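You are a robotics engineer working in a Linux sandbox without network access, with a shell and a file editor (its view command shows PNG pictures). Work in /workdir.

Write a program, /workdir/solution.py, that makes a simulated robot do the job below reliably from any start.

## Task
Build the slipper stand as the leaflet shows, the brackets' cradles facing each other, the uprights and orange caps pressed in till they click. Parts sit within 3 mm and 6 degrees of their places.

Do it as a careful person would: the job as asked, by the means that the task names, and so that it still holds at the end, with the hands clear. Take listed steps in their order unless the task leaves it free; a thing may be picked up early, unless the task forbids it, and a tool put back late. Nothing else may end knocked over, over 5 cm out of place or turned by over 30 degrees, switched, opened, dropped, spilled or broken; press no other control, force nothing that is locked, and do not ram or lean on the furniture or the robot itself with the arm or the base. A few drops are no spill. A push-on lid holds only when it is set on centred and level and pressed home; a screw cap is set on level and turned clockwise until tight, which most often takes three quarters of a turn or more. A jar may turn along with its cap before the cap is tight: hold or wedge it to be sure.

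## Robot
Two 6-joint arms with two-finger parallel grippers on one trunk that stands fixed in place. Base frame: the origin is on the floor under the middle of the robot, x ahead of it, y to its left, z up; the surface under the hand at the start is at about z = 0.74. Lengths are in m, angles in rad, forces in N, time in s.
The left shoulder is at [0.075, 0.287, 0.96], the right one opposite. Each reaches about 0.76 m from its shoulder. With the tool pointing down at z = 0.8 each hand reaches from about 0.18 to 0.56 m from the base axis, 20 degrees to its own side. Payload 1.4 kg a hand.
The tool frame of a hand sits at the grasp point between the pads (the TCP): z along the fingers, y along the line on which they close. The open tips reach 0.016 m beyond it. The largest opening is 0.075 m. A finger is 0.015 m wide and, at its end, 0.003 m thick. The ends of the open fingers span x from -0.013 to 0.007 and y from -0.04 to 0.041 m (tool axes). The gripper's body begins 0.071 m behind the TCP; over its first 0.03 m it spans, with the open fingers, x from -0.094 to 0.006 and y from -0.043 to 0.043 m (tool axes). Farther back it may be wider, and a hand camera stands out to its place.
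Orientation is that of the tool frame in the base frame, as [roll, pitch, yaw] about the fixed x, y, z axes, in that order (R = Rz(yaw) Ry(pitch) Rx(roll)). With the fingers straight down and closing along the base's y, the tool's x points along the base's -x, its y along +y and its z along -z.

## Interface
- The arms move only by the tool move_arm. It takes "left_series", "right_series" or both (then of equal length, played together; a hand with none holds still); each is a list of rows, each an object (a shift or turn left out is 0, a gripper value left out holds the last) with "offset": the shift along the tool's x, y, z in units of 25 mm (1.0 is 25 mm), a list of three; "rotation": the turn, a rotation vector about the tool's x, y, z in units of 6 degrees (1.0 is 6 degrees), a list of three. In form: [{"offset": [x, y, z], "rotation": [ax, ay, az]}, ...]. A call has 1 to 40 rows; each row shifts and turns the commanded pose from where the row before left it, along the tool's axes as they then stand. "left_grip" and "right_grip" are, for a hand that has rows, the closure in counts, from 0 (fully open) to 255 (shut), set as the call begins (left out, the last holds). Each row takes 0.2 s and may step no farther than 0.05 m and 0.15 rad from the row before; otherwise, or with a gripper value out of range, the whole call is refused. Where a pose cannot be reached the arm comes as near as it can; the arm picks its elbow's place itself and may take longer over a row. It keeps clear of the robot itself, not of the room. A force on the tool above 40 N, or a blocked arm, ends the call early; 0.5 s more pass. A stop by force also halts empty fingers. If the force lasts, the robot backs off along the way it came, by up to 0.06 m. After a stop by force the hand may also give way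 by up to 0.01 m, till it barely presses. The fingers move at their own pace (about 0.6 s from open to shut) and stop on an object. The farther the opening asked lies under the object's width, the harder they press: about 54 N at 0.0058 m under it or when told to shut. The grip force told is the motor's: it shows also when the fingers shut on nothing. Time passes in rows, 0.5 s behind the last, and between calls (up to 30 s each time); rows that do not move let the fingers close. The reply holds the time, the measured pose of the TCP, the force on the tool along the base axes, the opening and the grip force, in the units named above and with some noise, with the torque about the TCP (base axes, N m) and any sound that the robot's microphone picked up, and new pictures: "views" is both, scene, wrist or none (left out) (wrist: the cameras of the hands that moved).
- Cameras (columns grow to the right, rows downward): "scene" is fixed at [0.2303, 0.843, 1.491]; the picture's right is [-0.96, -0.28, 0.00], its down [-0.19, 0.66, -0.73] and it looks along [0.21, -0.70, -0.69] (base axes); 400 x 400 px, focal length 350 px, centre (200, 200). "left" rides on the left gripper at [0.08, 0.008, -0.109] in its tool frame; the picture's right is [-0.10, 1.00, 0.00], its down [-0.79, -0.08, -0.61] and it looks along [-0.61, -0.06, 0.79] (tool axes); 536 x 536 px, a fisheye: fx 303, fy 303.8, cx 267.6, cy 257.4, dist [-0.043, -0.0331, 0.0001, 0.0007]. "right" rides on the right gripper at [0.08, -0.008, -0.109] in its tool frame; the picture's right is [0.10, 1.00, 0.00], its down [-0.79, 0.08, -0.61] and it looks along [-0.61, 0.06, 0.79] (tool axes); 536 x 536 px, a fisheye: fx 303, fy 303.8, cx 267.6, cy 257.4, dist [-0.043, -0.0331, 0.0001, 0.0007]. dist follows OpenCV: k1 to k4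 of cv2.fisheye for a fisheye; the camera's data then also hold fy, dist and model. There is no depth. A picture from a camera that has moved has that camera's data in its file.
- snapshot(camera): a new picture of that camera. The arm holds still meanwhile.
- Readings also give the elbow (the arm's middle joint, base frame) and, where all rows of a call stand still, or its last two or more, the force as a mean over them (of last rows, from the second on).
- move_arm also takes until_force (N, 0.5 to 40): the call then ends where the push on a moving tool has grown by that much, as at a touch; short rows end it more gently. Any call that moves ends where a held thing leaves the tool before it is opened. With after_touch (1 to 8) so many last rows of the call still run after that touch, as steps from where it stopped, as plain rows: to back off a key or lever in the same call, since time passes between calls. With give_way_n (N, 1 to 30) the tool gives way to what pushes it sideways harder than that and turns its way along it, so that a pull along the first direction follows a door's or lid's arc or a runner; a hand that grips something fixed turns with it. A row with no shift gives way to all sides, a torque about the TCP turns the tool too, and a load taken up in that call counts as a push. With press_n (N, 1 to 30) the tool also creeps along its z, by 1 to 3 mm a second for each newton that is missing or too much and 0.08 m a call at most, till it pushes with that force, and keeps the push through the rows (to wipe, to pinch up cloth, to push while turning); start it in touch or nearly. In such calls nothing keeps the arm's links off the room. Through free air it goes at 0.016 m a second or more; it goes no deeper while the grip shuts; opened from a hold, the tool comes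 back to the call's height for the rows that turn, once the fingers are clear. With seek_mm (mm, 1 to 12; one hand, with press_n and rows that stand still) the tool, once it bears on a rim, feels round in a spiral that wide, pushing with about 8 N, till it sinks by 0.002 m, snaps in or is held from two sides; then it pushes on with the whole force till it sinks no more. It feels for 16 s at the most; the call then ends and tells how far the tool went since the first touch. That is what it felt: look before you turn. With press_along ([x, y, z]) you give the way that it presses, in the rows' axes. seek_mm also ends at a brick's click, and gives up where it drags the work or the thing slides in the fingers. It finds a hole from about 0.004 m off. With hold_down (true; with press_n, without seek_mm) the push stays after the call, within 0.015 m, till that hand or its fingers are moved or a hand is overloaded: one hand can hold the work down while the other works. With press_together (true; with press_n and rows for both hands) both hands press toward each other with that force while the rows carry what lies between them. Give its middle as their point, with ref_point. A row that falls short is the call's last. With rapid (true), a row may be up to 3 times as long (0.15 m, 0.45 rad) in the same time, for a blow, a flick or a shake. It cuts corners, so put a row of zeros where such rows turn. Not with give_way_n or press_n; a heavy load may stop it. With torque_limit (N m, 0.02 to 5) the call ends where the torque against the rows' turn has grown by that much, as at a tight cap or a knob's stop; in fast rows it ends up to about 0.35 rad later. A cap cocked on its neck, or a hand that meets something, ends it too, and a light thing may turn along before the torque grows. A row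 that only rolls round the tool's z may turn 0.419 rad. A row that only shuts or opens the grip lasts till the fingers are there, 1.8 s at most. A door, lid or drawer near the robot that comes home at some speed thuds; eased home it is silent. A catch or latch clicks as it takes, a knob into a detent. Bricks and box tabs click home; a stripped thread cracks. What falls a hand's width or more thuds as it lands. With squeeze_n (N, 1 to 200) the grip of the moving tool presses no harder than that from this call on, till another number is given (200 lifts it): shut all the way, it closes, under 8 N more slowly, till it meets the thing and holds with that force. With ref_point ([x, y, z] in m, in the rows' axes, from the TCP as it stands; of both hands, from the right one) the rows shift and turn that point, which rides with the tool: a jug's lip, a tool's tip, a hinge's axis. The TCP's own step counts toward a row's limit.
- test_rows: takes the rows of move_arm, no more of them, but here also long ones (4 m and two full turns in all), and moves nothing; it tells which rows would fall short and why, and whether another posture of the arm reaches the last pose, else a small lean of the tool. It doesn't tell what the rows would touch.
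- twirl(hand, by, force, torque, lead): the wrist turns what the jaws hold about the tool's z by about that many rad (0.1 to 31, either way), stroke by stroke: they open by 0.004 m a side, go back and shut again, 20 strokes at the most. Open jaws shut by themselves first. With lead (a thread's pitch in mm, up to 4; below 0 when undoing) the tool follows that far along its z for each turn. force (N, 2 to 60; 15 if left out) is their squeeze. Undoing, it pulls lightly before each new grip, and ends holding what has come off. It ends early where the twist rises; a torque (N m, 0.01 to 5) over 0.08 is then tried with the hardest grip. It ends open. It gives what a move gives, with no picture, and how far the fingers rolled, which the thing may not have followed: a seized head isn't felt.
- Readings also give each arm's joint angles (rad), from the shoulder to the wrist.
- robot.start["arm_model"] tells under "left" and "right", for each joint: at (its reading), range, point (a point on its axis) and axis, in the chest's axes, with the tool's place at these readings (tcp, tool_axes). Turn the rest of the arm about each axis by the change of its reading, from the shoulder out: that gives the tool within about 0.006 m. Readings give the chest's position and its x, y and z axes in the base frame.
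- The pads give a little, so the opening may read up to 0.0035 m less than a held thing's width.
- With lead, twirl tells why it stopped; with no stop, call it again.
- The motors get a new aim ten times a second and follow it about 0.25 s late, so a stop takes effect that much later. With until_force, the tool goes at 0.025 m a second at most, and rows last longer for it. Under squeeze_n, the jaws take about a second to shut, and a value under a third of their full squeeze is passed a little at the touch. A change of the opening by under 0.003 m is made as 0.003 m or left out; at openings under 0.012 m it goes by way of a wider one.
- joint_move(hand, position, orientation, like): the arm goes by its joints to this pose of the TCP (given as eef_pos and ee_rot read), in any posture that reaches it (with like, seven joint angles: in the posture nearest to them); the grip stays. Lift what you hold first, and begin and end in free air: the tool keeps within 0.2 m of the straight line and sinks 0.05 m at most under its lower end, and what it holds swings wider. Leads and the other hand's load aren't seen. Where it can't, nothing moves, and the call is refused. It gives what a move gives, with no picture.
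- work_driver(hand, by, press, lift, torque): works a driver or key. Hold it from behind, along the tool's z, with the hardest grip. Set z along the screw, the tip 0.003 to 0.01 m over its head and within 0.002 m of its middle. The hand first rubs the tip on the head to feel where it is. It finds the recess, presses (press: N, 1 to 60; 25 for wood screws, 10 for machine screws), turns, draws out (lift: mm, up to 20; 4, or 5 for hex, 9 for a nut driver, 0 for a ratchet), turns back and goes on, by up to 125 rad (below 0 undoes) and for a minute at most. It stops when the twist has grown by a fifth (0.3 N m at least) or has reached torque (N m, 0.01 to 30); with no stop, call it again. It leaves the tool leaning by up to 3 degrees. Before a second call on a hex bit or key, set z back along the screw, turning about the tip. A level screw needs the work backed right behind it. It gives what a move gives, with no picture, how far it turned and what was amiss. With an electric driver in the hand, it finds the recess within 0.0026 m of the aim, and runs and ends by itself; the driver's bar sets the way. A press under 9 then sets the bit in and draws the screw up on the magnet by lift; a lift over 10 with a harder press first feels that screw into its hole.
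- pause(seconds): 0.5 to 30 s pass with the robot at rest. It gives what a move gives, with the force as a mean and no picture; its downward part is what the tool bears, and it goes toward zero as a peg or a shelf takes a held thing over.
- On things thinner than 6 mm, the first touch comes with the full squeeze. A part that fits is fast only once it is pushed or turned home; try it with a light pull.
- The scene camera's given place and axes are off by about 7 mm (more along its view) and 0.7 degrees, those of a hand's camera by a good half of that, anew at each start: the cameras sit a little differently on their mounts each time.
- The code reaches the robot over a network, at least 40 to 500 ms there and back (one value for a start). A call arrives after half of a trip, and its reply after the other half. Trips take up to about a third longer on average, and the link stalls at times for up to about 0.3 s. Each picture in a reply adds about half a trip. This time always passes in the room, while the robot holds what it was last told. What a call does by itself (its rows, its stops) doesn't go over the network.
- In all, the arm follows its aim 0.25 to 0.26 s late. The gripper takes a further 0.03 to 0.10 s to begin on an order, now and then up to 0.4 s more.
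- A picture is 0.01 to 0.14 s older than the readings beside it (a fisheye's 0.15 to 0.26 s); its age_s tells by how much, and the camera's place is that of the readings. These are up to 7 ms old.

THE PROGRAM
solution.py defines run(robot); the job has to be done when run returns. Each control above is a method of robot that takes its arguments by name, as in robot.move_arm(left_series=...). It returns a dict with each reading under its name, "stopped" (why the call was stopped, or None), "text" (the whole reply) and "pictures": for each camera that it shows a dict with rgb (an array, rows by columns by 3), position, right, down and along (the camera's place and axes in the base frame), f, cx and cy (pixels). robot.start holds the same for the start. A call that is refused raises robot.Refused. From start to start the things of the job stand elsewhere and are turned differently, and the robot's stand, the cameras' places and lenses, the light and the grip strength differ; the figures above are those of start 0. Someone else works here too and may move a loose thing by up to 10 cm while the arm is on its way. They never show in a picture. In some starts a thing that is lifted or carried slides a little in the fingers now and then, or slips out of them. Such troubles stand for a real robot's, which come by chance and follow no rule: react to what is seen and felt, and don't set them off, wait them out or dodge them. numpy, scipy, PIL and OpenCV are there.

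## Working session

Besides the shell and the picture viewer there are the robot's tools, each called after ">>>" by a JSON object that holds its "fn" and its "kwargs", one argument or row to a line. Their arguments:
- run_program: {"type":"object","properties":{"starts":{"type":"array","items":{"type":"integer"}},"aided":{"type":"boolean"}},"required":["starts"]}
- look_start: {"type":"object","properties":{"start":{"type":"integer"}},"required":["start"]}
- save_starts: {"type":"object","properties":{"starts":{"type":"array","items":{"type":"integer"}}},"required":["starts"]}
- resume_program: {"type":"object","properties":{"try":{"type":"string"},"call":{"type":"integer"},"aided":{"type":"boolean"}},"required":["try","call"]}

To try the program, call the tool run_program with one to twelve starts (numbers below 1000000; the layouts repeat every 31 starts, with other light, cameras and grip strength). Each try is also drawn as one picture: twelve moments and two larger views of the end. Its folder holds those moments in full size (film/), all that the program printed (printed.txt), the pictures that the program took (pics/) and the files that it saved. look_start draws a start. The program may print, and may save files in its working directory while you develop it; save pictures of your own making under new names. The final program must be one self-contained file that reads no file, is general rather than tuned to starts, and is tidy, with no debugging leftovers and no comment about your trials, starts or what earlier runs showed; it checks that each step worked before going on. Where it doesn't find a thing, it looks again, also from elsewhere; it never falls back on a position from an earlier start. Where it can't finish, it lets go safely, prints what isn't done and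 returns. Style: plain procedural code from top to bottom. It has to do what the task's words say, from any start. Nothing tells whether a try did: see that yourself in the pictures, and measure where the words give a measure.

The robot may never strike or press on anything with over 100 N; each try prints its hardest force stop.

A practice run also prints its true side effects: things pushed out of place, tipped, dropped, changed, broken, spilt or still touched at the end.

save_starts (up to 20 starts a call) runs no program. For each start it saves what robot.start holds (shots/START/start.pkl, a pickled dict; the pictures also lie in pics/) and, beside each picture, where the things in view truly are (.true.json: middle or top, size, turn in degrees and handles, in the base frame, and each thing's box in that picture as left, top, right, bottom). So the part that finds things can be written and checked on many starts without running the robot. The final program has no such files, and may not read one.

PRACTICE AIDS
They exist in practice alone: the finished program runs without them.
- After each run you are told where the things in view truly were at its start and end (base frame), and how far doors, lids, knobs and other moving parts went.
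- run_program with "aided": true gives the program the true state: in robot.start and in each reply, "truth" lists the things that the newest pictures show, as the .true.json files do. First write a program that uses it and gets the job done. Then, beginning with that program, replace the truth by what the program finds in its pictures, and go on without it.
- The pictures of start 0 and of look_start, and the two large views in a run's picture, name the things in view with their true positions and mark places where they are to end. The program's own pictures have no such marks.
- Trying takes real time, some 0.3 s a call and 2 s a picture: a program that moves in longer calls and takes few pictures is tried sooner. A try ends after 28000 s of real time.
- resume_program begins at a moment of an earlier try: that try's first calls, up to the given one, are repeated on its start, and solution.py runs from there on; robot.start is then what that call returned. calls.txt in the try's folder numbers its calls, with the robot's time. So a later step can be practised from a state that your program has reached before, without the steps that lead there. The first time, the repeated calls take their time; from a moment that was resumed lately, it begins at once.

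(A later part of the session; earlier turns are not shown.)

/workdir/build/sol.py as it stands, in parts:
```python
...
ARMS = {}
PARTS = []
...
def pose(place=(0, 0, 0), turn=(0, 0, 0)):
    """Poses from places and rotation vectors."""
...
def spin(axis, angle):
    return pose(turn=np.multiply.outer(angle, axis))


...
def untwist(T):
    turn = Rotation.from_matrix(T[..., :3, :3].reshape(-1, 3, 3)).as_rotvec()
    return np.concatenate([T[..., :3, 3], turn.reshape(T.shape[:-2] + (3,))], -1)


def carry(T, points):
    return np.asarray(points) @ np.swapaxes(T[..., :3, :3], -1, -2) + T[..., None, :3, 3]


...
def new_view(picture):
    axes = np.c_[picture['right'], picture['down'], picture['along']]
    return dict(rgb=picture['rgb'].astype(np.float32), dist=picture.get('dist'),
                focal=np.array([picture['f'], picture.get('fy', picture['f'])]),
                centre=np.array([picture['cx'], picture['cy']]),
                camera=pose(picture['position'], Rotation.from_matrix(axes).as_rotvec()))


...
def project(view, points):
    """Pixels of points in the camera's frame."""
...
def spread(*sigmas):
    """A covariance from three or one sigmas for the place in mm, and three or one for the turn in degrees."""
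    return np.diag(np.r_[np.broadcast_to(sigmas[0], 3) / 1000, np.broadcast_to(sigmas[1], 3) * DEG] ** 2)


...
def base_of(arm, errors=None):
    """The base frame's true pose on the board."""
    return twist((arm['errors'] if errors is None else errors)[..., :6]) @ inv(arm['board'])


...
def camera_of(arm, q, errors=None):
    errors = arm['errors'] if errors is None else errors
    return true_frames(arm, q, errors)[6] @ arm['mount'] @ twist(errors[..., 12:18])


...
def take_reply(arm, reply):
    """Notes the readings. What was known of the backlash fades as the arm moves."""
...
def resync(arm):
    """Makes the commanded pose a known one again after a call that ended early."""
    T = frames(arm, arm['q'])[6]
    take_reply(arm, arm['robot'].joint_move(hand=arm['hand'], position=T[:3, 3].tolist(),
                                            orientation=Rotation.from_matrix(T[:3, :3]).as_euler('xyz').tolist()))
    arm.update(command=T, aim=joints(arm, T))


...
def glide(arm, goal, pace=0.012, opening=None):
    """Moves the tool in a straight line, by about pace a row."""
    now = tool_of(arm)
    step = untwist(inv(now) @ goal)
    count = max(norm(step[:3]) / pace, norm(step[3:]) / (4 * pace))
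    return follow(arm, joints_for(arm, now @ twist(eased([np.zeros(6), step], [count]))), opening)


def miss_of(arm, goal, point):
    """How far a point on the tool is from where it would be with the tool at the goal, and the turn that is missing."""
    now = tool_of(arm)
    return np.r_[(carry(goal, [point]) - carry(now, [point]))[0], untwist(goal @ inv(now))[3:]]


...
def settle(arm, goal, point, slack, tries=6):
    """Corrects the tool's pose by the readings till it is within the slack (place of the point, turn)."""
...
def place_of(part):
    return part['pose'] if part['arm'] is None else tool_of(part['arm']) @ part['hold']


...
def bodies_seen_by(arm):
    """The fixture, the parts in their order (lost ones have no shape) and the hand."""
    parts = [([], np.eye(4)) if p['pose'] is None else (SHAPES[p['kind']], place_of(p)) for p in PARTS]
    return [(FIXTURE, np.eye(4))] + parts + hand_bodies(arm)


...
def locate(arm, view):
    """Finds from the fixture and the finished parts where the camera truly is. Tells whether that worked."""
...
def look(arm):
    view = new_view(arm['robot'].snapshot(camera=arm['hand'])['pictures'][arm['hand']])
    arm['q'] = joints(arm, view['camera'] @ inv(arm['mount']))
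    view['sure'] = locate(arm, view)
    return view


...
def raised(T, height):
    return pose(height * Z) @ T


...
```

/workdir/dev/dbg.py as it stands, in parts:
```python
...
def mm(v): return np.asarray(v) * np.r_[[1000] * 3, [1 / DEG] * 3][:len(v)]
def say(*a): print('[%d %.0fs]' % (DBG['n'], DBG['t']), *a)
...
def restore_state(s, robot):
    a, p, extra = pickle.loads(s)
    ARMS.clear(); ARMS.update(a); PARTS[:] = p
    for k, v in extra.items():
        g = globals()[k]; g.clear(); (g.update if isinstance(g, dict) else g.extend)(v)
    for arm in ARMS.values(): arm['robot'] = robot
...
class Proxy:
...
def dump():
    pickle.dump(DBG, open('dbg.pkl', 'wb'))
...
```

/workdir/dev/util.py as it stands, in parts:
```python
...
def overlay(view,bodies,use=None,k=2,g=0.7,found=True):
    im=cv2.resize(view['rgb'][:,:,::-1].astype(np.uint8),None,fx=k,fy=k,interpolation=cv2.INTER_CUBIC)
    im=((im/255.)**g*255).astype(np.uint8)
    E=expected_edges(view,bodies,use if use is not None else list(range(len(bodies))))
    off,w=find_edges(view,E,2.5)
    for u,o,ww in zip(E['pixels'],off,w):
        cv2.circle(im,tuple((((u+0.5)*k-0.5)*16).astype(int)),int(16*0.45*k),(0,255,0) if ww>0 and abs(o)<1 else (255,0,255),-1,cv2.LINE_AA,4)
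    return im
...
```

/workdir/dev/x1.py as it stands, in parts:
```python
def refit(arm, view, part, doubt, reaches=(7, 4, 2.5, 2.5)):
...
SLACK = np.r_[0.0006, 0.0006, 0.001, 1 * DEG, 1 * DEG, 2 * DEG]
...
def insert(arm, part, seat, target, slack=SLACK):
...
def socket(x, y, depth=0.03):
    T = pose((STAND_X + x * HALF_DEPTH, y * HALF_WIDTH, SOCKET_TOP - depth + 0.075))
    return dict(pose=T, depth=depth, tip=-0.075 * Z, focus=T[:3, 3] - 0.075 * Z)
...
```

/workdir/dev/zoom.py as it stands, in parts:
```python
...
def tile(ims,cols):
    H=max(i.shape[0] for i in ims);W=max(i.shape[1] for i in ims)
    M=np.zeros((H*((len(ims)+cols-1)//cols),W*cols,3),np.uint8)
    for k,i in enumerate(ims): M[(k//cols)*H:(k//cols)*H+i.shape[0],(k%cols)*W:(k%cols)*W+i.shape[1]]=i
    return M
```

```bash
cd /workdir && cat src/6_plan.py dev/dbg.py dev/x1.py dev/mk.sh
```

```text
# ---------------------------------------------------------------- room to move

def beads(a, b, radius, spacing):
    """Balls (x, y, z, radius) along a line."""
    points = np.linspace(a, b, int(np.ceil(norm(np.subtract(b, a)) / spacing)) + 1)
    return np.c_[points, np.broadcast_to(radius, len(points))]


def finger_balls():
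    rows = []
    for z in (0.013, 0.008, 0.002, -0.005, -0.013, -0.023, -0.034, -0.046, -0.058):
        x0, x1, inner, outer = (np.interp(-z, -FINGER[:, 0], column) for column in FINGER.T[1:])
        thick, thin = (outer - inner) / 2, (min(outer, 0.006) - inner) / 2
        row = beads((x1 - thick, inner + thick, z), (x0 + thin, inner + thin, z), 0, 0.005 + 0.7 * thick)
        row[:, 3] = np.linspace(thick, thin, len(row)) * 1.15
        rows.append(row)
    return np.vstack(rows + [beads((-0.082, 0.011, -0.068), (-0.005, 0.011, -0.068), 0.014, 0.016)])


FINGER_BALLS = finger_balls()
LINK_BALLS = {2: beads((-0.06, 0, 0.08), (-0.06, 0, 0.245), 0.046, 0.04),
              3: np.array([(-0.058, 0, 0.074, 0.046)]),
              6: np.vstack([np.c_[grid(np.linspace(-0.08, -0.008, 5), np.linspace(-0.034, 0.034, 5), [-0.082]),
                                  np.full(25, 0.02)],
                            beads((-0.044, 0, -0.115), (-0.044, 0, -0.19), 0.036, 0.025),
                            beads((-0.005, 0, -0.122), (0.06, 0, -0.12), 0.012, 0.014), [(0.088, 0, -0.119, 0.026)]])}
PART_BALLS = {'tube': beads(-0.0685 * Z, 0.0685 * Z, 0.007, 0.01),
              'rod': beads(-0.147 * Z, 0.147 * Z, 0.0065, 0.012),
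              'cap': np.array([(0, 0, 0, 0.012), (0, 0, -0.011, 0.005)]),
              'bracket': np.vstack([beads((-0.095, 0, z), (0.095, 0, z), 0.013, 0.016) for z in (0.01, 0.028)])}
LEAFLET = solid([(x, y, z) for x, z in ((0.2, TABLE_TOP), (0.33, 0.26), (0.45, TABLE_TOP)) for y in (-0.33, 0.33)], 0)
ROOM = [box((-1, 1), (-1, 1), (-0.1, TABLE_TOP), 0), LEAFLET, box((-0.05, 0.5), (0.45, 0.9), (TABLE_TOP, 0.09), 0)]
TRUNK = [box((-0.18, 0.178), (-0.44, 0.44), (0.83, 0.9), 0), cylinder(0.05, 0.9, 1.6, 0),
         cylinder(0.065, 0.9, 1.0, 0, pose((0.065, 0.3, 0))), cylinder(0.065, 0.9, 1.0, 0, pose((0.065, -0.3, 0)))]


def moved_balls(T, balls):
    centres = carry(T, balls[:, :3])
    return np.concatenate([centres, np.broadcast_to(balls[:, 3:], centres.shape[:-1] + (1,))], -1)


def hand_balls(opening):
    one = FINGER_BALLS + (0, opening / 2, 0, 0)
    return np.vstack([one, one * (1, -1, 1, 1), LINK_BALLS[6]])


def arm_balls(arm, q, opening, load=None):
    """Balls that fill the forearm, the hand and what it holds."""
    F, hand = true_frames(arm, q), hand_balls(opening)
    if load is not None:
        hand = np.vstack([hand, moved_balls(load['hold'], PART_BALLS[load['kind']])])
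    return np.concatenate([moved_balls(F[6], hand)] + [moved_balls(F[k], LINK_BALLS[k]) for k in (2, 3)], -2)


def obstacles(arm, but=None):
    parts = [(SHAPES[p['kind']], p['pose']) for p in PARTS if p['pose'] is not None and p['arm'] is None and p is not but]
    return [(FIXTURE[:1] + FIXTURE[2:] + ROOM, np.eye(4)), (TRUNK, base_of(arm))] + parts


def clearance(balls, bodies, horizon=0.02):
    """For each set of balls, its least gap to the bodies and a measure of how hemmed in it is."""
    flat = balls.reshape(-1, 4).astype(np.float32)
    low, high = (np.ascontiguousarray((flat[:, :3] + side * (flat[:, 3:] + horizon)).T) for side in (-1, 1))
    least, crowding = np.full(balls[..., 0, 0].size, horizon), np.zeros(balls[..., 0, 0].size)
    for shape, T in bodies:
        for s in shape:
            corners = carry(T, s['corners']).astype(np.float32)
            a, b = corners.min(0), corners.max(0)
            near = np.flatnonzero((low[2] < b[2]) & (low[1] < b[1]) & (high[1] > a[1]))
            near = near[(low[0, near] < b[0]) & (high[0, near] > a[0]) & (high[2, near] > a[2])]
            if len(near):
                planes = (s['planes'] @ inv(T)).astype(np.float32)
                gap = np.full(len(least), horizon, np.float32)
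                np.minimum.at(gap, near // balls.shape[-2],
                              (planes[:, :3] @ flat[near, :3].T + planes[:, 3:]).max(0) - flat[near, 3])
                least = np.minimum(least, gap)
                crowding += np.exp(-np.maximum(gap, 0) / 0.004) - np.exp(-horizon / 0.004)
    return least.reshape(balls.shape[:-2]), crowding.reshape(balls.shape[:-2])


def strain(arm, q):
    """How awkward joint angles are; infinite out of range, with a straight elbow or the wrist over the base."""
    low, high = np.maximum(arm['limits'][:, 0], (-1.7, -0.9, 0.42, -9, -1.3, -9)), arm['limits'][:, 1]
    room = np.minimum(q - low, np.minimum(high, (1.7, 9, 2.85, 9, 1.3, 9)) - q)
    wrist = 0.264 * np.sin(q[..., 1]) + 0.252 * np.sin(q[..., 1] + q[..., 2] - 0.24) + 0.074 * np.sin(q[..., 1:4].sum(-1))
    cost = 2 * np.exp(-np.maximum(room, 0) / 0.12).sum(-1) + 0.4 * q[..., 4] ** 2 + 0.15 * q[..., 5] ** 2
    return np.where((room.min(-1) > 0.07) & (wrist > 0.08), cost + np.exp((0.08 - wrist) / 0.03), np.inf)


def route(arm, goal, opening):
    """Rows of joint angles that lead to the goal with room to spare, or None."""
    start, bodies = arm['q'], obstacles(arm)
    lifts = np.array([(0, -1, 0, 0, 0, 0), (0, 0, -1, 1, 0, 0), (0, -1, 0.6, 0.4, 0, 0), (0, 0, 0, -1, 0, 0)])
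    best = (-np.inf, None)
    for size in (0.08, 0.16, 0.25, 0.35, 0.45, 0.55, 0.65, 0.75):
        vias = np.array([start, goal]) + size * (RANDOM.random((14, 2, 4)) * (1, 1, 1, 0.5) @ lifts
                                                 + RANDOM.normal(0, 0.15, (14, 2, 6)))
        vias[::2] += RANDOM.uniform(0, 0.4, (7, 2, 1)) * np.array([goal - start, start - goal])
        vias = np.clip(vias, arm['limits'][:, 0] + 0.08, arm['limits'][:, 1] - 0.08)
        vias[..., 2] = np.maximum(vias[..., 2], 0.45)
        paths = []
        for corners in [[start, goal]] * (best[1] is None) + [[start, *via, goal] for via in vias]:
            counts = (np.abs(np.diff(corners, axis=0)) * (12, 11, 10, 7, 6, 6)).sum(1) * 1.5
            paths.append(np.vstack([start, eased(corners, counts)]))
        paths.sort(key=len)
        balls = arm_balls(arm, np.vstack(paths), opening, arm['held'])
        cuts = np.cumsum([len(p) for p in paths])[:-1]
        for path, gap, tips in zip(paths, np.split(clearance(balls, bodies, 0.03)[0], cuts),
                                   np.split(balls[:, 0, :3], cuts)):
            wanted = np.min([gap[end] - 0.002 + 0.2 * norm(tips - tips[end], axis=1) for end in (0, -1)], 0)
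            spare = (gap - np.minimum(wanted, 0.025)).min()
            if spare > best[0] and gap.min() > min(0.003, gap[0] - 0.001):
                best = (spare, np.vstack([path[2:-1:2], path[-1:]]))
            if best[0] >= 0:
                return best[1]
    return best[1]


def travel(arm, goal, opening=None):
    """Takes the tool to a pose, round whatever is in the way. The other arm gets out of the way first."""
    for other in ARMS.values():
        if other is not arm and not other['parked']:
            park(other)
    path = route(arm, joints_for(arm, goal), max(arm['width'], opening or 0))
    return path is not None and follow(arm, path, opening)


def park(arm):
    side = 1 if arm['hand'] == 'left' else -1
    path = route(arm, np.array([side * 0.45, -0.3, 1.75, 1.2, 0, 0]), arm['width'])
    arm['parked'] = path is not None and follow(arm, path)


# ---------------------------------------------------------------- grasps

def aimed(yaw, pitch):
    """The tool's turn for fingers that point down, tilted forward by pitch, the camera on the near side."""
    return spin(Z, yaw) @ spin(Y, np.pi - pitch)


def round_grasps(places, depth, step):
    """Grasps of a round part by the place on its axis and the slant (first index) and the side (second)."""
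    holds = grid(places, np.arange(-180, 180, step) * DEG)
    return (pose(holds[:, None, :1] * Z) @ aimed(np.arange(0, 360, 10) * DEG, holds[:, 1:]) @ pose(-depth * Z))


def bracket_grasps():
    """Across the width from above, or across the height from either side."""
    x, slant, side = grid(np.linspace(-0.05, 0.05, 5), np.arange(-60, 61, 10) * DEG, (0, np.pi)).T
    above = pose(np.c_[x, 0 * x - 0.002, 0 * x + 0.014]) @ aimed(side, slant) @ pose(-0.005 * Z)
    beside = [pose(np.c_[x, 0 * x, 0 * x + 0.0155]) @ spin(X, roll) @ aimed(side, slant) @ pose(-0.007 * Z)
              for roll in (-np.pi / 2, np.pi / 2)]
    return np.concatenate([above] + beside)[:, None]


GRASPS = {'tube': round_grasps(np.linspace(-0.06, 0.06, 9), 0.003, 10),
          'rod': round_grasps(np.linspace(-0.06, 0.06, 5), 0.004, 15),
          'cap': round_grasps([0.0], 0.009, 10),
          'bracket': bracket_grasps()}


def thickness(kind, hold):
    """A part's width between the fingers; hold is its pose in the tool's frame."""
    if kind == 'bracket':
        return np.where(np.abs(hold[..., 1, 2]) > 0.7, 0.031, 0.0215)
    return {'tube': 0.013, 'rod': 0.012, 'cap': 0.0236}[kind]


def raised(T, height):
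    return pose(height * Z) @ T


def backed(T, distance):
    """A tool pose drawn back, between straight up and along the fingers."""
    return pose(distance * unit(Z - T[..., :3, 2])) @ T


def grasp_costs(arm, part, seat, holds):
    """For each of the holds, the cost of the best grasp of the part in a seat, and that grasp."""
    kind = part['kind']
    grasps = GRASPS[kind][holds]
    tools = seat['pose'] @ grasps
    stages = np.array([tools, backed(tools, 0.022), backed(tools, 0.05), raised(tools, seat['depth'] + 0.015)])
    q = joints_for(arm, stages)
    focus = carry(inv(tools), [seat['focus']])[..., 0, :]
    in_sight = unit(carry(inv(arm['mount']), focus))[..., 2] > np.cos(42 * DEG)
    cost = strain(arm, q).max(0) + 1.5 * (1 + tools[..., 2, 2]) ** 2 + 12 * norm(focus, axis=-1)
    cost[~in_sight | (tools[..., 2, 2] > 0.2)] = np.inf
    fit_ones = np.isfinite(cost)
    if fit_ones.any():
        opening = np.max(thickness(kind, inv(grasps[fit_ones]))) + 0.016
        bodies = obstacles(arm, part) + [(SHAPES[kind], seat['pose'])]
        for stage in (0, 1, 2):
            fit_ones = np.isfinite(cost)
            gap, crowding = clearance(arm_balls(arm, q[stage][fit_ones], opening), bodies)
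            cost[fit_ones] += np.where(gap > 0.0012, (2, 1, 1)[stage] * crowding, np.inf)
    return cost.min(1), grasps[np.arange(len(grasps)), cost.argmin(1)]




# ================================================================ DEV ONLY
import copy, pickle, time, functools, traceback
np.set_printoptions(precision=1, suppress=True, linewidth=220)
DBG = dict(n=0, t=0.0, looks=[], calls=[], checks={})
def six(T): return untwist(T) * np.r_[[1000] * 3, [1 / DEG] * 3]
def mm(v): return np.asarray(v) * np.r_[[1000] * 3, [1 / DEG] * 3][:len(v)]
def say(*a): print('[%d %.0fs]' % (DBG['n'], DBG['t']), *a)
def snapshot_state():
    robots = {h: a.pop('robot') for h, a in ARMS.items()}
    extra = {k: globals()[k] for k in ('SEATS', 'VIEWS', 'HOME') if k in globals() and k != 'VIEWS'}
    s = pickle.dumps((ARMS, PARTS, extra))
    for h, r in robots.items(): ARMS[h]['robot'] = r
    return s
def restore_state(s, robot):
    a, p, extra = pickle.loads(s)
    ARMS.clear(); ARMS.update(a); PARTS[:] = p
    for k, v in extra.items():
        g = globals()[k]; g.clear(); (g.update if isinstance(g, dict) else g.extend)(v)
    for arm in ARMS.values(): arm['robot'] = robot
def checkpoint(name):
    DBG['checks'][name] = (DBG['n'], snapshot_state()); say('CHECKPOINT', name)
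class Proxy:
    def __init__(s, r): s.r = r; s.start = r.start; s.Refused = r.Refused
    def __getattr__(s, name):
        def call(**k):
            rep = getattr(s.r, name)(**k); DBG['n'] += 1; DBG['t'] = rep.get('time_s', DBG['t'])
            DBG['calls'].append((DBG['n'], name, {a: b for a, b in rep.items() if a not in ('pictures',)},
                                 {h: (a['aim'].copy(), a['sense'].copy()) for h, a in ARMS.items()}))
            if 'truth' in rep: DBG['truth'] = rep['truth']
            tail = [l for l in rep['text'].split('\n') if l and not l.startswith(('left_', 'right_', 'time_s', 'chest', 'left joints', 'right joints'))]
            if name != 'snapshot' and tail: say('TEXT', name, ' / '.join(tail)[:300])
            return rep
        return call
def wrap(name):
    def deco(f):
        old = globals()[name]; globals()[name] = functools.partial(f, old); return f
    return deco
@wrap('locate')
def _locate(old, arm, view):
    DBG['looks'].append((DBG['n'], arm['hand'], snapshot_state()))
    before = tool_of(arm); ok = old(arm, view)
    say('look', arm['hand'], ok, '%d %.2f' % view['match'], 'jump', mm(miss_of(arm, before, np.zeros(3))))
    return ok
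def dump():
    pickle.dump(DBG, open('dbg.pkl', 'wb'))
def truth_of(name):
    b = DBG.get('board')
    return [(mm(np.array(t['centre']) - b), t['yaw'], t['tilt']) for t in DBG.get('truth', []) if name in t['name']]
def refit(arm, view, part, doubt, reaches=(7, 4, 2.5, 2.5)):
    k = 1 + [p is part for p in PARTS].index(True)
    T = place_of(part)
    pivot = pose(T[:3, 3]) if part['arm'] is None else tool_of(arm)
    shift, after, count, share = fit(view, bodies_seen_by(arm), [k], pivot, doubt, reaches)
    T = pivot @ twist(shift) @ inv(pivot) @ T
    say('refit', part['kind'], 'held' if part['arm'] else '', count, '%.2f' % share, mm(shift), '+-', mm(np.sqrt(np.diag(after))))
    if share > 0.5:
        if part['arm'] is None: part['pose'] = T
        else: part['hold'] = inv(pivot) @ T
    return share > 0.5
@wrap('nudge')
def _nudge(old, arm, miss, point, slack):
    a0, q0 = arm['aim'].copy(), arm['q'].copy(); r = old(arm, miss, point, slack)
    say('  nudge', mm(miss), 'daim', ((arm['aim'] - a0) * 1000).round().astype(int), 'dq', ((arm['q'] - q0) * 1000).round().astype(int), 'F', arm['force'])
    return r
def start_up(robot):
    for h in ('left', 'right'): ARMS[h] = new_arm(robot, h)
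    board, _ = find_board(new_view(robot.start['pictures']['scene']))
    for x, y in HOLDERS: PARTS.append(dict(kind='tube', pose=pose((x, y, 0.075)), arm=None, done=False))
    PARTS.append(dict(kind='bracket', pose=pose((0.035, -0.215, 0)), arm=None, done=False))
    PARTS.append(dict(kind='bracket', pose=pose((0.035, -0.275, 0), Z * np.pi), arm=None, done=False))
    for y in FORKS: PARTS.append(dict(kind='rod', pose=pose((0, y, 0.016), Y * np.pi / 2), arm=None, done=False))
    DBG['truth'] = robot.start['truth']
    rod = min((t for t in DBG['truth'] if 'rod' in t['name']), key=lambda t: t['centre'][1])
    DBG['board'] = np.array(rod['centre']) - (0, 0.221, 0.016)
    for c, _, _ in truth_of('cap'): PARTS.append(dict(kind='cap', pose=pose(c / 1000 * (1, 1, 0) + 0.0155 * Z), arm=None, done=False))
    for h, arm in ARMS.items():
        arm['board'] = board; v = new_view(robot.start['pictures'][h]); measure_mount(arm, v); locate(arm, v)
    for h, side in (('left', 1), ('right', -1)):
        arm = ARMS[h]
        for y, pitch, yaw, op in ((0.28, 20, 0, 0.075), (0.12, 35, -25, 0.03)):
            p = carry(base_of(arm), [(0.40, 0, 0)])[0] * X + (0, side * y, 0.22)
            say('travel', travel(arm, pose(p) @ aimed(side * yaw * DEG, pitch * DEG), op))
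            v = look(arm); say('mount', measure_mount(arm, v), arm['errors'][12:18] * 1000)
        say('errors', arm['errors'] * 1000, 'lag', arm['lag'] * 1000)
def choose(arm, part, seat):
    n = len(GRASPS[part['kind']]); T = part['pose']
    here = dict(pose=T, depth=0.02, focus=carry(T, [seat['tip']])[0] if part['kind'] == 'tube' else T[:3, 3])
    t = time.time(); cb, gb = grasp_costs(arm, part, seat, np.arange(n)); ok = np.flatnonzero(np.isfinite(cb))
    if not len(ok): return np.inf, None, None
    ca, ga = grasp_costs(arm, part, here, ok); k = (ca + cb[ok]).argmin()
    say('choose %.1f %.1f %.1fs' % (ca[k], cb[ok][k], time.time() - t), six(ga[k]))
    return (ca + cb[ok])[k], ga[k], gb[ok][k]
SLACK = np.r_[0.0006, 0.0006, 0.001, 1 * DEG, 1 * DEG, 2 * DEG]
def pick(arm, part, grasp, rise):
    w = float(thickness(part['kind'], inv(grasp)))
    say('travel', travel(arm, backed(part['pose'] @ grasp, 0.05), w + 0.016), mm(miss_of(arm, backed(part['pose'] @ grasp, 0.05), np.zeros(3))))
    flat = spread((3, 3, 0.3), (0.3, 0.3, 2 if part['kind'] in ('bracket', 'rod') else 0.01))
    refit(arm, look(arm), part, flat)
    glide(arm, backed(part['pose'] @ grasp, 0.02)); say('glide', mm(miss_of(arm, backed(part['pose'] @ grasp, 0.02), np.zeros(3))))
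    refit(arm, look(arm), part, flat)
    goal = part['pose'] @ grasp
    settle(arm, backed(goal, 0.008), np.zeros(3), 2 * SLACK); settle(arm, goal, np.zeros(3), SLACK * 1.5)
    say('at grasp', mm(miss_of(arm, goal, np.zeros(3))))
    send(arm, [arm['aim']] * 3, 0)
    hold = inv(tool_of(arm)) @ part['pose']; say('closed', arm['width'], mm(miss_of(arm, goal, np.zeros(3))), arm['force'])
    e = untwist(hold @ grasp); e[[1, 3, 5]] = 0
    part.update(arm=arm, hold=twist(e) @ inv(grasp)); arm['held'] = part
    glide(arm, raised(tool_of(arm), rise + 0.015), 0.008); say('lifted', arm['width'], arm['force'])
    refit(arm, look(arm), part, spread((1.5, 0.4, 1.5), (0.7, 2, 0.7)))
def push(arm, force, point):
    J = jacobian(arm, arm['q'], point); tau = J[:3].T @ force
    sense = np.clip(tau / STIFFNESS / 0.01, -1, 1); arm['sense'] = sense
    return send(arm, np.linspace(arm['aim'], arm['q'] + tau / STIFFNESS + lag_of(arm, sense), 3)[1:])
def insert(arm, part, seat, target, slack=SLACK):
    goal = lambda h: raised(target, seat['depth'] + h) @ inv(part['hold'])
    tip = lambda: carry(part['hold'], [seat['tip']])[0]
    say('travel', travel(arm, goal(0.018)), mm(miss_of(arm, goal(0.018), tip())), arm['width'])
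    refit(arm, look(arm), part, spread((1.5, 0.4, 1.5), (0.7, 2, 0.7)))
    settle(arm, goal(0.009), tip(), 2 * slack)
    refit(arm, look(arm), part, spread((1.5, 0.4, 1.5), (0.7, 2, 0.7)))
    settle(arm, goal(0.003), tip(), slack)
    for h in np.arange(-0.001, -seat['depth'] - 0.003, -0.004):
        m = miss_of(arm, goal(h), tip()); m[2] = max(m[2], -0.005)
        nudge(arm, m, tip(), slack); m = miss_of(arm, goal(0), tip()); say('depth %.1f' % (m[2] * 1000), mm(m))
        if arm['force'][2] > 9: break
    return goal, tip
def release(arm, part):
    part.update(pose=place_of(part), arm=None); arm['held'] = None
    arm['sense'][:] = 0; send(arm, np.linspace(arm['aim'], arm['q'] + lag_of(arm, 0), 3)[1:]); say('relaxed', arm['force'])
    send(arm, [arm['aim']] * 2, arm['width'] + 0.016)
    glide(arm, backed(tool_of(arm), 0.05))
    refit(arm, look(arm), part, spread((2, 2, 4), (1, 1, 0.5)))
def socket(x, y, depth=0.03):
    T = pose((STAND_X + x * HALF_DEPTH, y * HALF_WIDTH, SOCKET_TOP - depth + 0.075))
    return dict(pose=T, depth=depth, tip=-0.075 * Z, focus=T[:3, 3] - 0.075 * Z)
def do_tube(arm, part, seat, press=True):
    c, ga, gb = choose(arm, part, seat)
    pick(arm, part, ga, 0.03 if part['pose'][2, 3] > 0.08 else 0.02)
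    goal, tip = insert(arm, part, seat, seat['pose'] @ gb @ inv(ga))
    for f in (6, 10, 14, 18, 22, 26, 30) * press:
        push(arm, -f * Z, carry(tool_of(arm), [tip()])[0]); say('push', f, mm(miss_of(arm, goal(0), tip())), arm['force'])
        if 'click' in arm['text']: break
    refit(arm, look(arm), part, spread((2, 0.4, 2), (0.7, 2, 0.7)))
    release(arm, part); part['done'] = press
    say('tube at', six(part['pose']), truth_of('tube'))
def run(robot):
    robot = Proxy(robot)
    try:
        start_up(robot); checkpoint('up')
        R, L = ARMS['right'], ARMS['left']
        do_tube(R, PARTS[0], socket(-1, -1), False); checkpoint('t0')
        do_tube(L, PARTS[0], socket(1, 1)); checkpoint('t1')
        do_tube(R, PARTS[1], socket(1, -1)); checkpoint('t2')
    except Exception: traceback.print_exc(); print(traceback.format_exc())
    dump()
#!/bin/bash
# usage: mk.sh [extra dev files] -> solution.py and build/sol.py
cd /workdir
cat src/*.py > build/sol.py
cat build/sol.py "$@" > solution.py
python -m py_compile solution.py && wc -l solution.py
```

```bash
cd /workdir && cat dev/util.py dev/zoom.py dev/mont.py; ls runs/007_start1 runs/007_start1/pics | head -80
```

```text
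import sys,pickle,types,time,json,glob; sys.path.insert(0,'/workdir/build'); sys.path.insert(0,'/workdir/dev')
import sol
from sol import *
from zoom import zoom,tile
np.set_printoptions(precision=1,suppress=True,linewidth=200)
def truth(s):
    D={}
    for f in glob.glob(f'/workdir/shots/{s}/pics/*.true.json'):
        j=json.load(open(f)); L=j if isinstance(j,list) else j.get('things',j)
        for t in L: D[t['name'],tuple(t['centre'])]=t
    L=list(D.values())
    r=min((t for t in L if t['name']=='shelf rod'),key=lambda t:t['centre'][1])
    return np.array(r['centre'])-[0,0.221,0.016],L
def overlay(view,bodies,use=None,k=2,g=0.7,found=True):
    im=cv2.resize(view['rgb'][:,:,::-1].astype(np.uint8),None,fx=k,fy=k,interpolation=cv2.INTER_CUBIC)
    im=((im/255.)**g*255).astype(np.uint8)
    E=expected_edges(view,bodies,use if use is not None else list(range(len(bodies))))
    off,w=find_edges(view,E,2.5)
    for u,o,ww in zip(E['pixels'],off,w):
        cv2.circle(im,tuple((((u+0.5)*k-0.5)*16).astype(int)),int(16*0.45*k),(0,255,0) if ww>0 and abs(o)<1 else (255,0,255),-1,cv2.LINE_AA,4)
    return im
def six(T): return untwist(T)*np.r_[[1000]*3,[1/DEG]*3]
import sys,cv2,numpy as np
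def zoom(f,crop,k=3,g=0.55):
    im=cv2.imread(f) if isinstance(f,str) else f[:,:,::-1]
    x0,y0,x1,y1=crop
    im=cv2.resize(im[y0:y1,x0:x1],None,fx=k,fy=k,interpolation=cv2.INTER_CUBIC)
    return ((im/255.)**g*255).astype(np.uint8)
def tile(ims,cols):
    H=max(i.shape[0] for i in ims);W=max(i.shape[1] for i in ims)
    M=np.zeros((H*((len(ims)+cols-1)//cols),W*cols,3),np.uint8)
    for k,i in enumerate(ims): M[(k//cols)*H:(k//cols)*H+i.shape[0],(k%cols)*W:(k%cols)*W+i.shape[1]]=i
    return M
import sys
from PIL import Image, ImageDraw
def mont(files,out,cols=3,size=536,crop=None):
    rows=(len(files)+cols-1)//cols
    ims=[]
    for f in files:
        im=Image.open(f).convert('RGB') if isinstance(f,str) else Image.fromarray(f)
        if crop: im=im.crop(crop)
        im=im.resize((size,int(size*im.height/im.width)),Image.LANCZOS)
        if isinstance(f,str): ImageDraw.Draw(im).text((2,2),f.split('/')[-1],fill=(255,255,0))
        ims.append(im)
    H=max(i.height for i in ims)
    M=Image.new('RGB',(cols*size,rows*H))
    for i,im in enumerate(ims): M.paste(im,((i%cols)*size,(i//cols)*H))
    M.save(out)
if __name__=='__main__':
    a=sys.argv
    crop=tuple(map(int,a[4].split(','))) if a[4]!='-' else None
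    mont(a[5:],a[1],int(a[2]),int(a[3]),crop)
runs/007_start1:
calls.txt
dbg.pkl
film
film.png
pics
printed.txt
solution.py

runs/007_start1/pics:
000_left.json
000_left.png
000_right.json
000_right.png
000_scene.json
000_scene.png
004_left.json
004_left.png
007_left.json
007_left.png
011_right.json
011_right.png
014_right.json
014_right.png
017_right.json
017_right.png
019_right.json
019_right.png
026_right.json
026_right.png
029_right.json
029_right.png
033_right.json
033_right.png
045_right.json
045_right.png
050_right.json
050_right.png
058_left.json
058_left.png
060_left.json
060_left.png
070_left.json
070_left.png
072_left.json
072_left.png
075_left.json
075_left.png
099_left.json
099_left.png
104_left.json
104_left.png
109_right.json
109_right.png
111_right.json
111_right.png
121_right.json
121_right.png
124_right.json
124_right.png
126_right.json
126_right.png
149_right.json
149_right.png
153_right.json
153_right.png
```

```bash
cd /workdir && head -60 runs/007_start1/calls.txt; cat > dev/rv.py <<'EOF'
# review looks of a run: rv.py RUN n1,n2,.. out [crop]
import sys; sys.path.insert(0,'/workdir/dev')
from util import *
import os
def load(run):
    D=pickle.load(open(f'/workdir/runs/{run}/dbg.pkl','rb'))
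    pics=sorted(f for f in glob.glob(f'/workdir/runs/{run}/pics/*.png') if 'scene' not in f)
    return D,pics
EOF
python - <<'EOF'
import pickle
D=pickle.load(open('/workdir/runs/007_start1/dbg.pkl','rb'))
print([(n,h) for n,h,_ in D['looks']])
import json
print(open('/workdir/runs/007_start1/pics/045_right.json').read())
EOF
```

```text
1 6.2 s move_arm
2 8.9 s move_arm
3 9.0 s snapshot
4 12.6 s move_arm
5 12.7 s snapshot
6 17.7 s move_arm
7 22.1 s move_arm
8 22.3 s snapshot
9 25.0 s move_arm
10 25.1 s snapshot
11 31.9 s move_arm
12 32.0 s snapshot
13 34.2 s move_arm
14 34.3 s snapshot
15 35.3 s move_arm
16 36.1 s move_arm
17 36.9 s move_arm
18 38.4 s move_arm
19 40.6 s move_arm
20 40.7 s snapshot
21 44.1 s move_arm
22 44.2 s snapshot
23 45.6 s move_arm
24 46.4 s move_arm
25 47.3 s move_arm
26 47.6 s snapshot
27 48.5 s move_arm
28 49.4 s move_arm
29 50.2 s move_arm
30 51.1 s move_arm
31 51.9 s move_arm
32 52.8 s move_arm
33 53.7 s move_arm
34 54.6 s move_arm
35 55.4 s move_arm
36 55.6 s snapshot
37 56.7 s move_arm
38 58.0 s move_arm
39 60.2 s move_arm
40 60.4 s snapshot
41 69.3 s move_arm
42 74.6 s move_arm
43 83.3 s move_arm
44 85.6 s move_arm
45 85.7 s snapshot
46 87.7 s move_arm
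47 87.8 s snapshot
48 88.7 s move_arm
49 89.6 s move_arm
50 90.4 s move_arm
51 91.2 s move_arm
52 92.1 s move_arm
53 93.5 s move_arm
54 96.2 s move_arm
55 96.3 s snapshot
56 100.5 s move_arm
57 100.6 s snapshot
58 101.5 s move_arm
59 101.7 s snapshot
60 102.6 s move_arm
[(0, 'left'), (0, 'right'), (3, 'left'), (5, 'left'), (8, 'right'), (10, 'right'), (12, 'right'), (14, 'right'), (20, 'right'), (22, 'right'), (26, 'right'), (36, 'right'), (40, 'right'), (45, 'left'), (47, 'left'), (55, 'left'), (57, 'left'), (59, 'left'), (80, 'left'), (84, 'left'), (87, 'right'), (89, 'right'), (98, 'right'), (100, 'right'), (102, 'right'), (123, 'right'), (127, 'right')]
{"position": [0.3649, -0.1186, 0.9886], "right": [-0.9691, -0.2465, 0.0086], "down": [-0.2311, 0.9198, 0.3173], "along": [-0.0861, 0.3055, -0.9483], "f": 303.0, "cx": 267.6, "cy": 257.4, "fy": 303.8, "dist": [-0.043, -0.0331, 0.0001, 0.0007], "model": "fisheye", "age_s": 0.199}
```

```bash
cd /workdir && cat > dev/rv.py <<'EOF'
# review looks of a run
import sys; sys.path.insert(0,'/workdir/dev')
from util import *
from PIL import Image
import os
def load(run):
    run=glob.glob(f'/workdir/runs/{run}*')[0]
    D=pickle.load(open(f'{run}/dbg.pkl','rb'))
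    pics=sorted((f for f in glob.glob(f'{run}/pics/*.png') if 'scene' not in f), key=lambda f:(int(os.path.basename(f).split('_')[0]),f))
    D['pics']=pics; D['run']=run
    return D
def picture(f):
    j=json.load(open(f[:-4]+'.json')); j['rgb']=np.array(Image.open(f).convert('RGB')); return j
def restore(s):
    a,p,extra=pickle.loads(s); ARMS.clear(); ARMS.update(a); PARTS[:]=p
    for k,v in extra.items():
        g=getattr(sol,k); g.clear(); (g.update if isinstance(g,dict) else g.extend)(v)
def at(D,n,do=True,hand=None):
    k=[i for i,l in enumerate(D['looks']) if l[0]==n and hand in (None,l[1])][0]
    _,hand,s=D['looks'][k]; restore(s); f=D['pics'][k]; assert hand in f,(f,hand)
    v=new_view(picture(f)); arm=ARMS[hand]
    if do: v['sure']=locate(arm,v)
    else: v['camera']=camera_of(arm,arm['q'])
    return arm,v
def crop(v,im,p,r,k):
    u=project(v,carry(inv(v['camera']),[p]))[0]; u=np.clip(u,r,536-r).astype(int)
    return im[(u[1]-r)*k:(u[1]+r)*k,(u[0]-r)*k:(u[0]+r)*k]
def plain(v,k,g=0.7):
    im=cv2.resize(v['rgb'][:,:,::-1].astype(np.uint8),None,fx=k,fy=k,interpolation=cv2.INTER_CUBIC)
    return ((im/255.)**g*255).astype(np.uint8)
EOF
cat > /tmp/a.py <<'EOF'
import sys; sys.path.insert(0,'/workdir/dev')
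from rv import *
D=load('007')
ims=[]
for n in (26,36,40):
    arm,v=at(D,n); ims.append(overlay(v,bodies_seen_by(arm),k=2)[::1,::1])
    if n==36: ims.append(cv2.resize(crop(v,plain(v,8),(-0.065,-0.15,0.046),45,8),(1072,1072)))
cv2.imwrite('/workdir/v/a.png',cv2.resize(tile(ims,2),None,fx=0.75,fy=0.75,interpolation=cv2.INTER_AREA))
EOF
python /tmp/a.py
```

```text
(no output)
```

View /workdir/v/a.png

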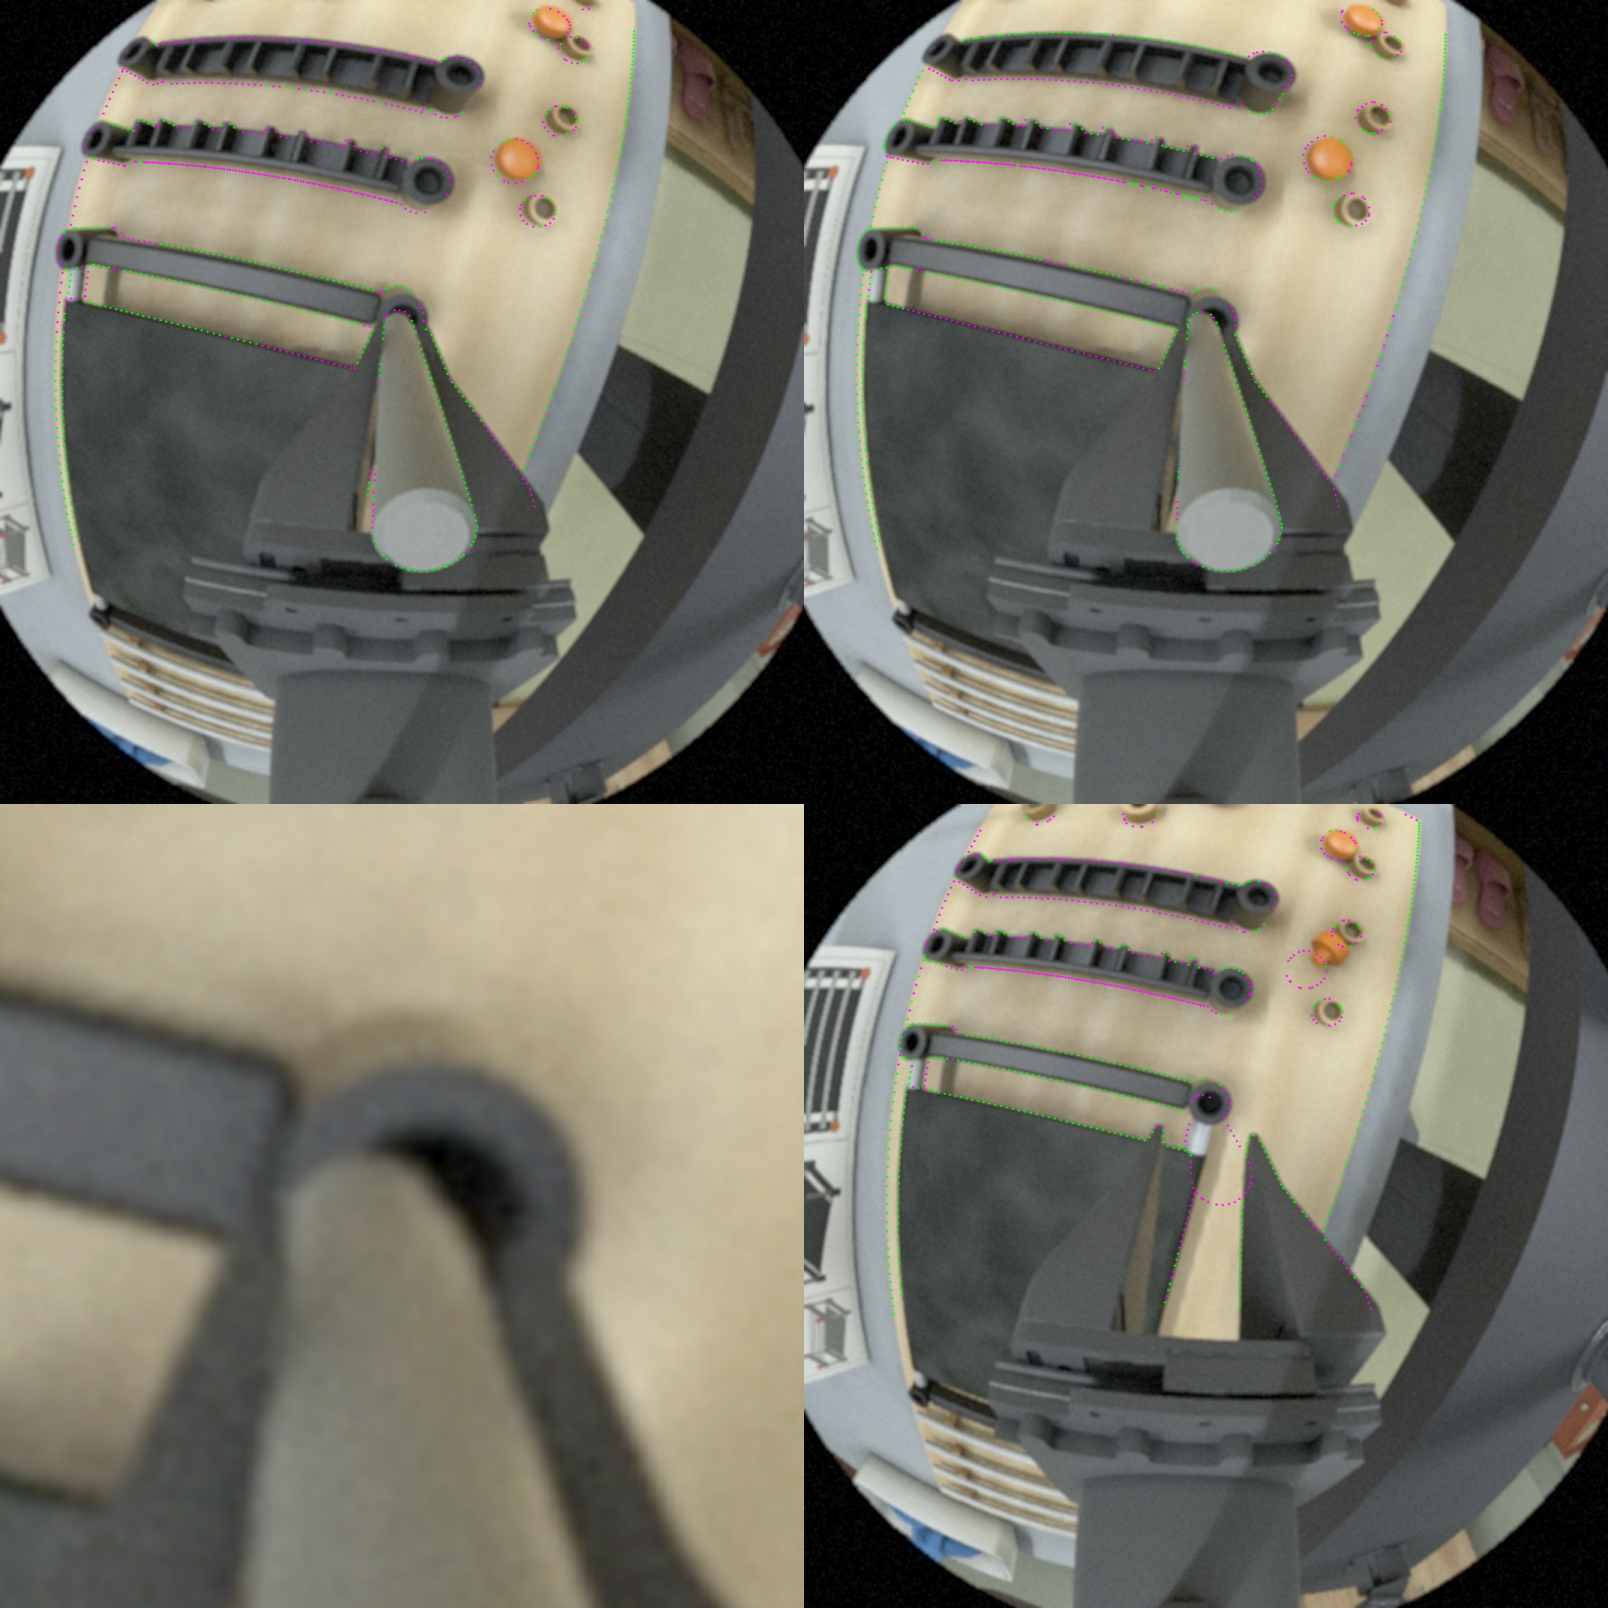

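```bash
cd /workdir && cat > dev/st.py <<'EOF'
# st.py RUN checkpoint|look:N  -> dev/_state.py ; prints call number
import sys,pickle,glob,base64,zlib
run=glob.glob(f'/workdir/runs/{sys.argv[1]}*')[0]
D=pickle.load(open(run+'/dbg.pkl','rb')); key=sys.argv[2]
if key.startswith('look:'):
    n,_,s=[l for l in D['looks'] if l[0]==int(key[5:])][0]
else: n,s=D['checks'][key]
open('/workdir/dev/_state.py','w').write('\nimport base64,zlib\nSTATE=zlib.decompress(base64.b64decode(%r))\nDBG["n"]=%d\nDBG["board"]=np.array(%r)\n'%(base64.b64encode(zlib.compress(s)),n,list(map(float,D.get('board',[0,0,0])))))
print(run.split('/')[-1],'call',n)
EOF
python dev/st.py 007 look:26
python - <<'EOF'
s=open('/workdir/dev/x1.py').read()
s=s[:s.index('def run(robot)')]
s+='''
def run(robot):
    robot = Proxy(robot)
    try:
        restore_state(STATE, robot); arm = ARMS['right']; part = PARTS[0]; seat = socket(-1, -1)
        target = seat['pose'].copy(); T = place_of(part); target[:3, :3] = (spin(Z, untwist(T)[5]))[:3, :3]
        goal = lambda h: raised(target, seat['depth'] + h) @ inv(part['hold'])
        tip = lambda: carry(part['hold'], [seat['tip']])[0]
        for off in ((0, 0), (3, 0), (0, 3), (-3, 0), (0, -3), (-4, 4)):
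            o = pose((off[0] / 1000, off[1] / 1000, 0)); say('=== OFFSET', off)
            refit(arm, look(arm), part, spread((1.5, 0.4, 1.5), (0.7, 2, 0.7)))
            settle(arm, o @ goal(0.004), tip(), SLACK * 1.5)
            refit(arm, look(arm), part, spread((1.5, 0.4, 1.5), (0.7, 2, 0.7)))
            say('before', mm(miss_of(arm, goal(0), tip())))
            down = -Z @ (base_of(arm) @ arm['command'])[:3, :3]
            take_reply(arm, robot.move_arm(right_series=[{}] * 2, press_n=8, seek_mm=5, press_along=down.tolist()))
            say('after', mm(miss_of(arm, goal(0), tip())), arm['force'], arm['stopped'])
            refit(arm, look(arm), part, spread((1.5, 0.4, 1.5), (0.7, 2, 0.7)))
            say('seen', mm(miss_of(arm, goal(0), tip())))
            resync(arm); arm['sense'][:] = 0
            say('resynced', mm(miss_of(arm, goal(0), tip())), arm['force'])
            glide(arm, goal(0.015), 0.006)
            say('out', mm(miss_of(arm, goal(0), tip())), arm['force'])
    except Exception: traceback.print_exc(); print(traceback.format_exc())
    dump()
'''
open('/workdir/dev/x2.py','w').write(s)
EOF
dev/mk.sh dev/dbg.py dev/_state.py dev/x2.py
```

```text
007_start1 call 26
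1030 solution.py
```

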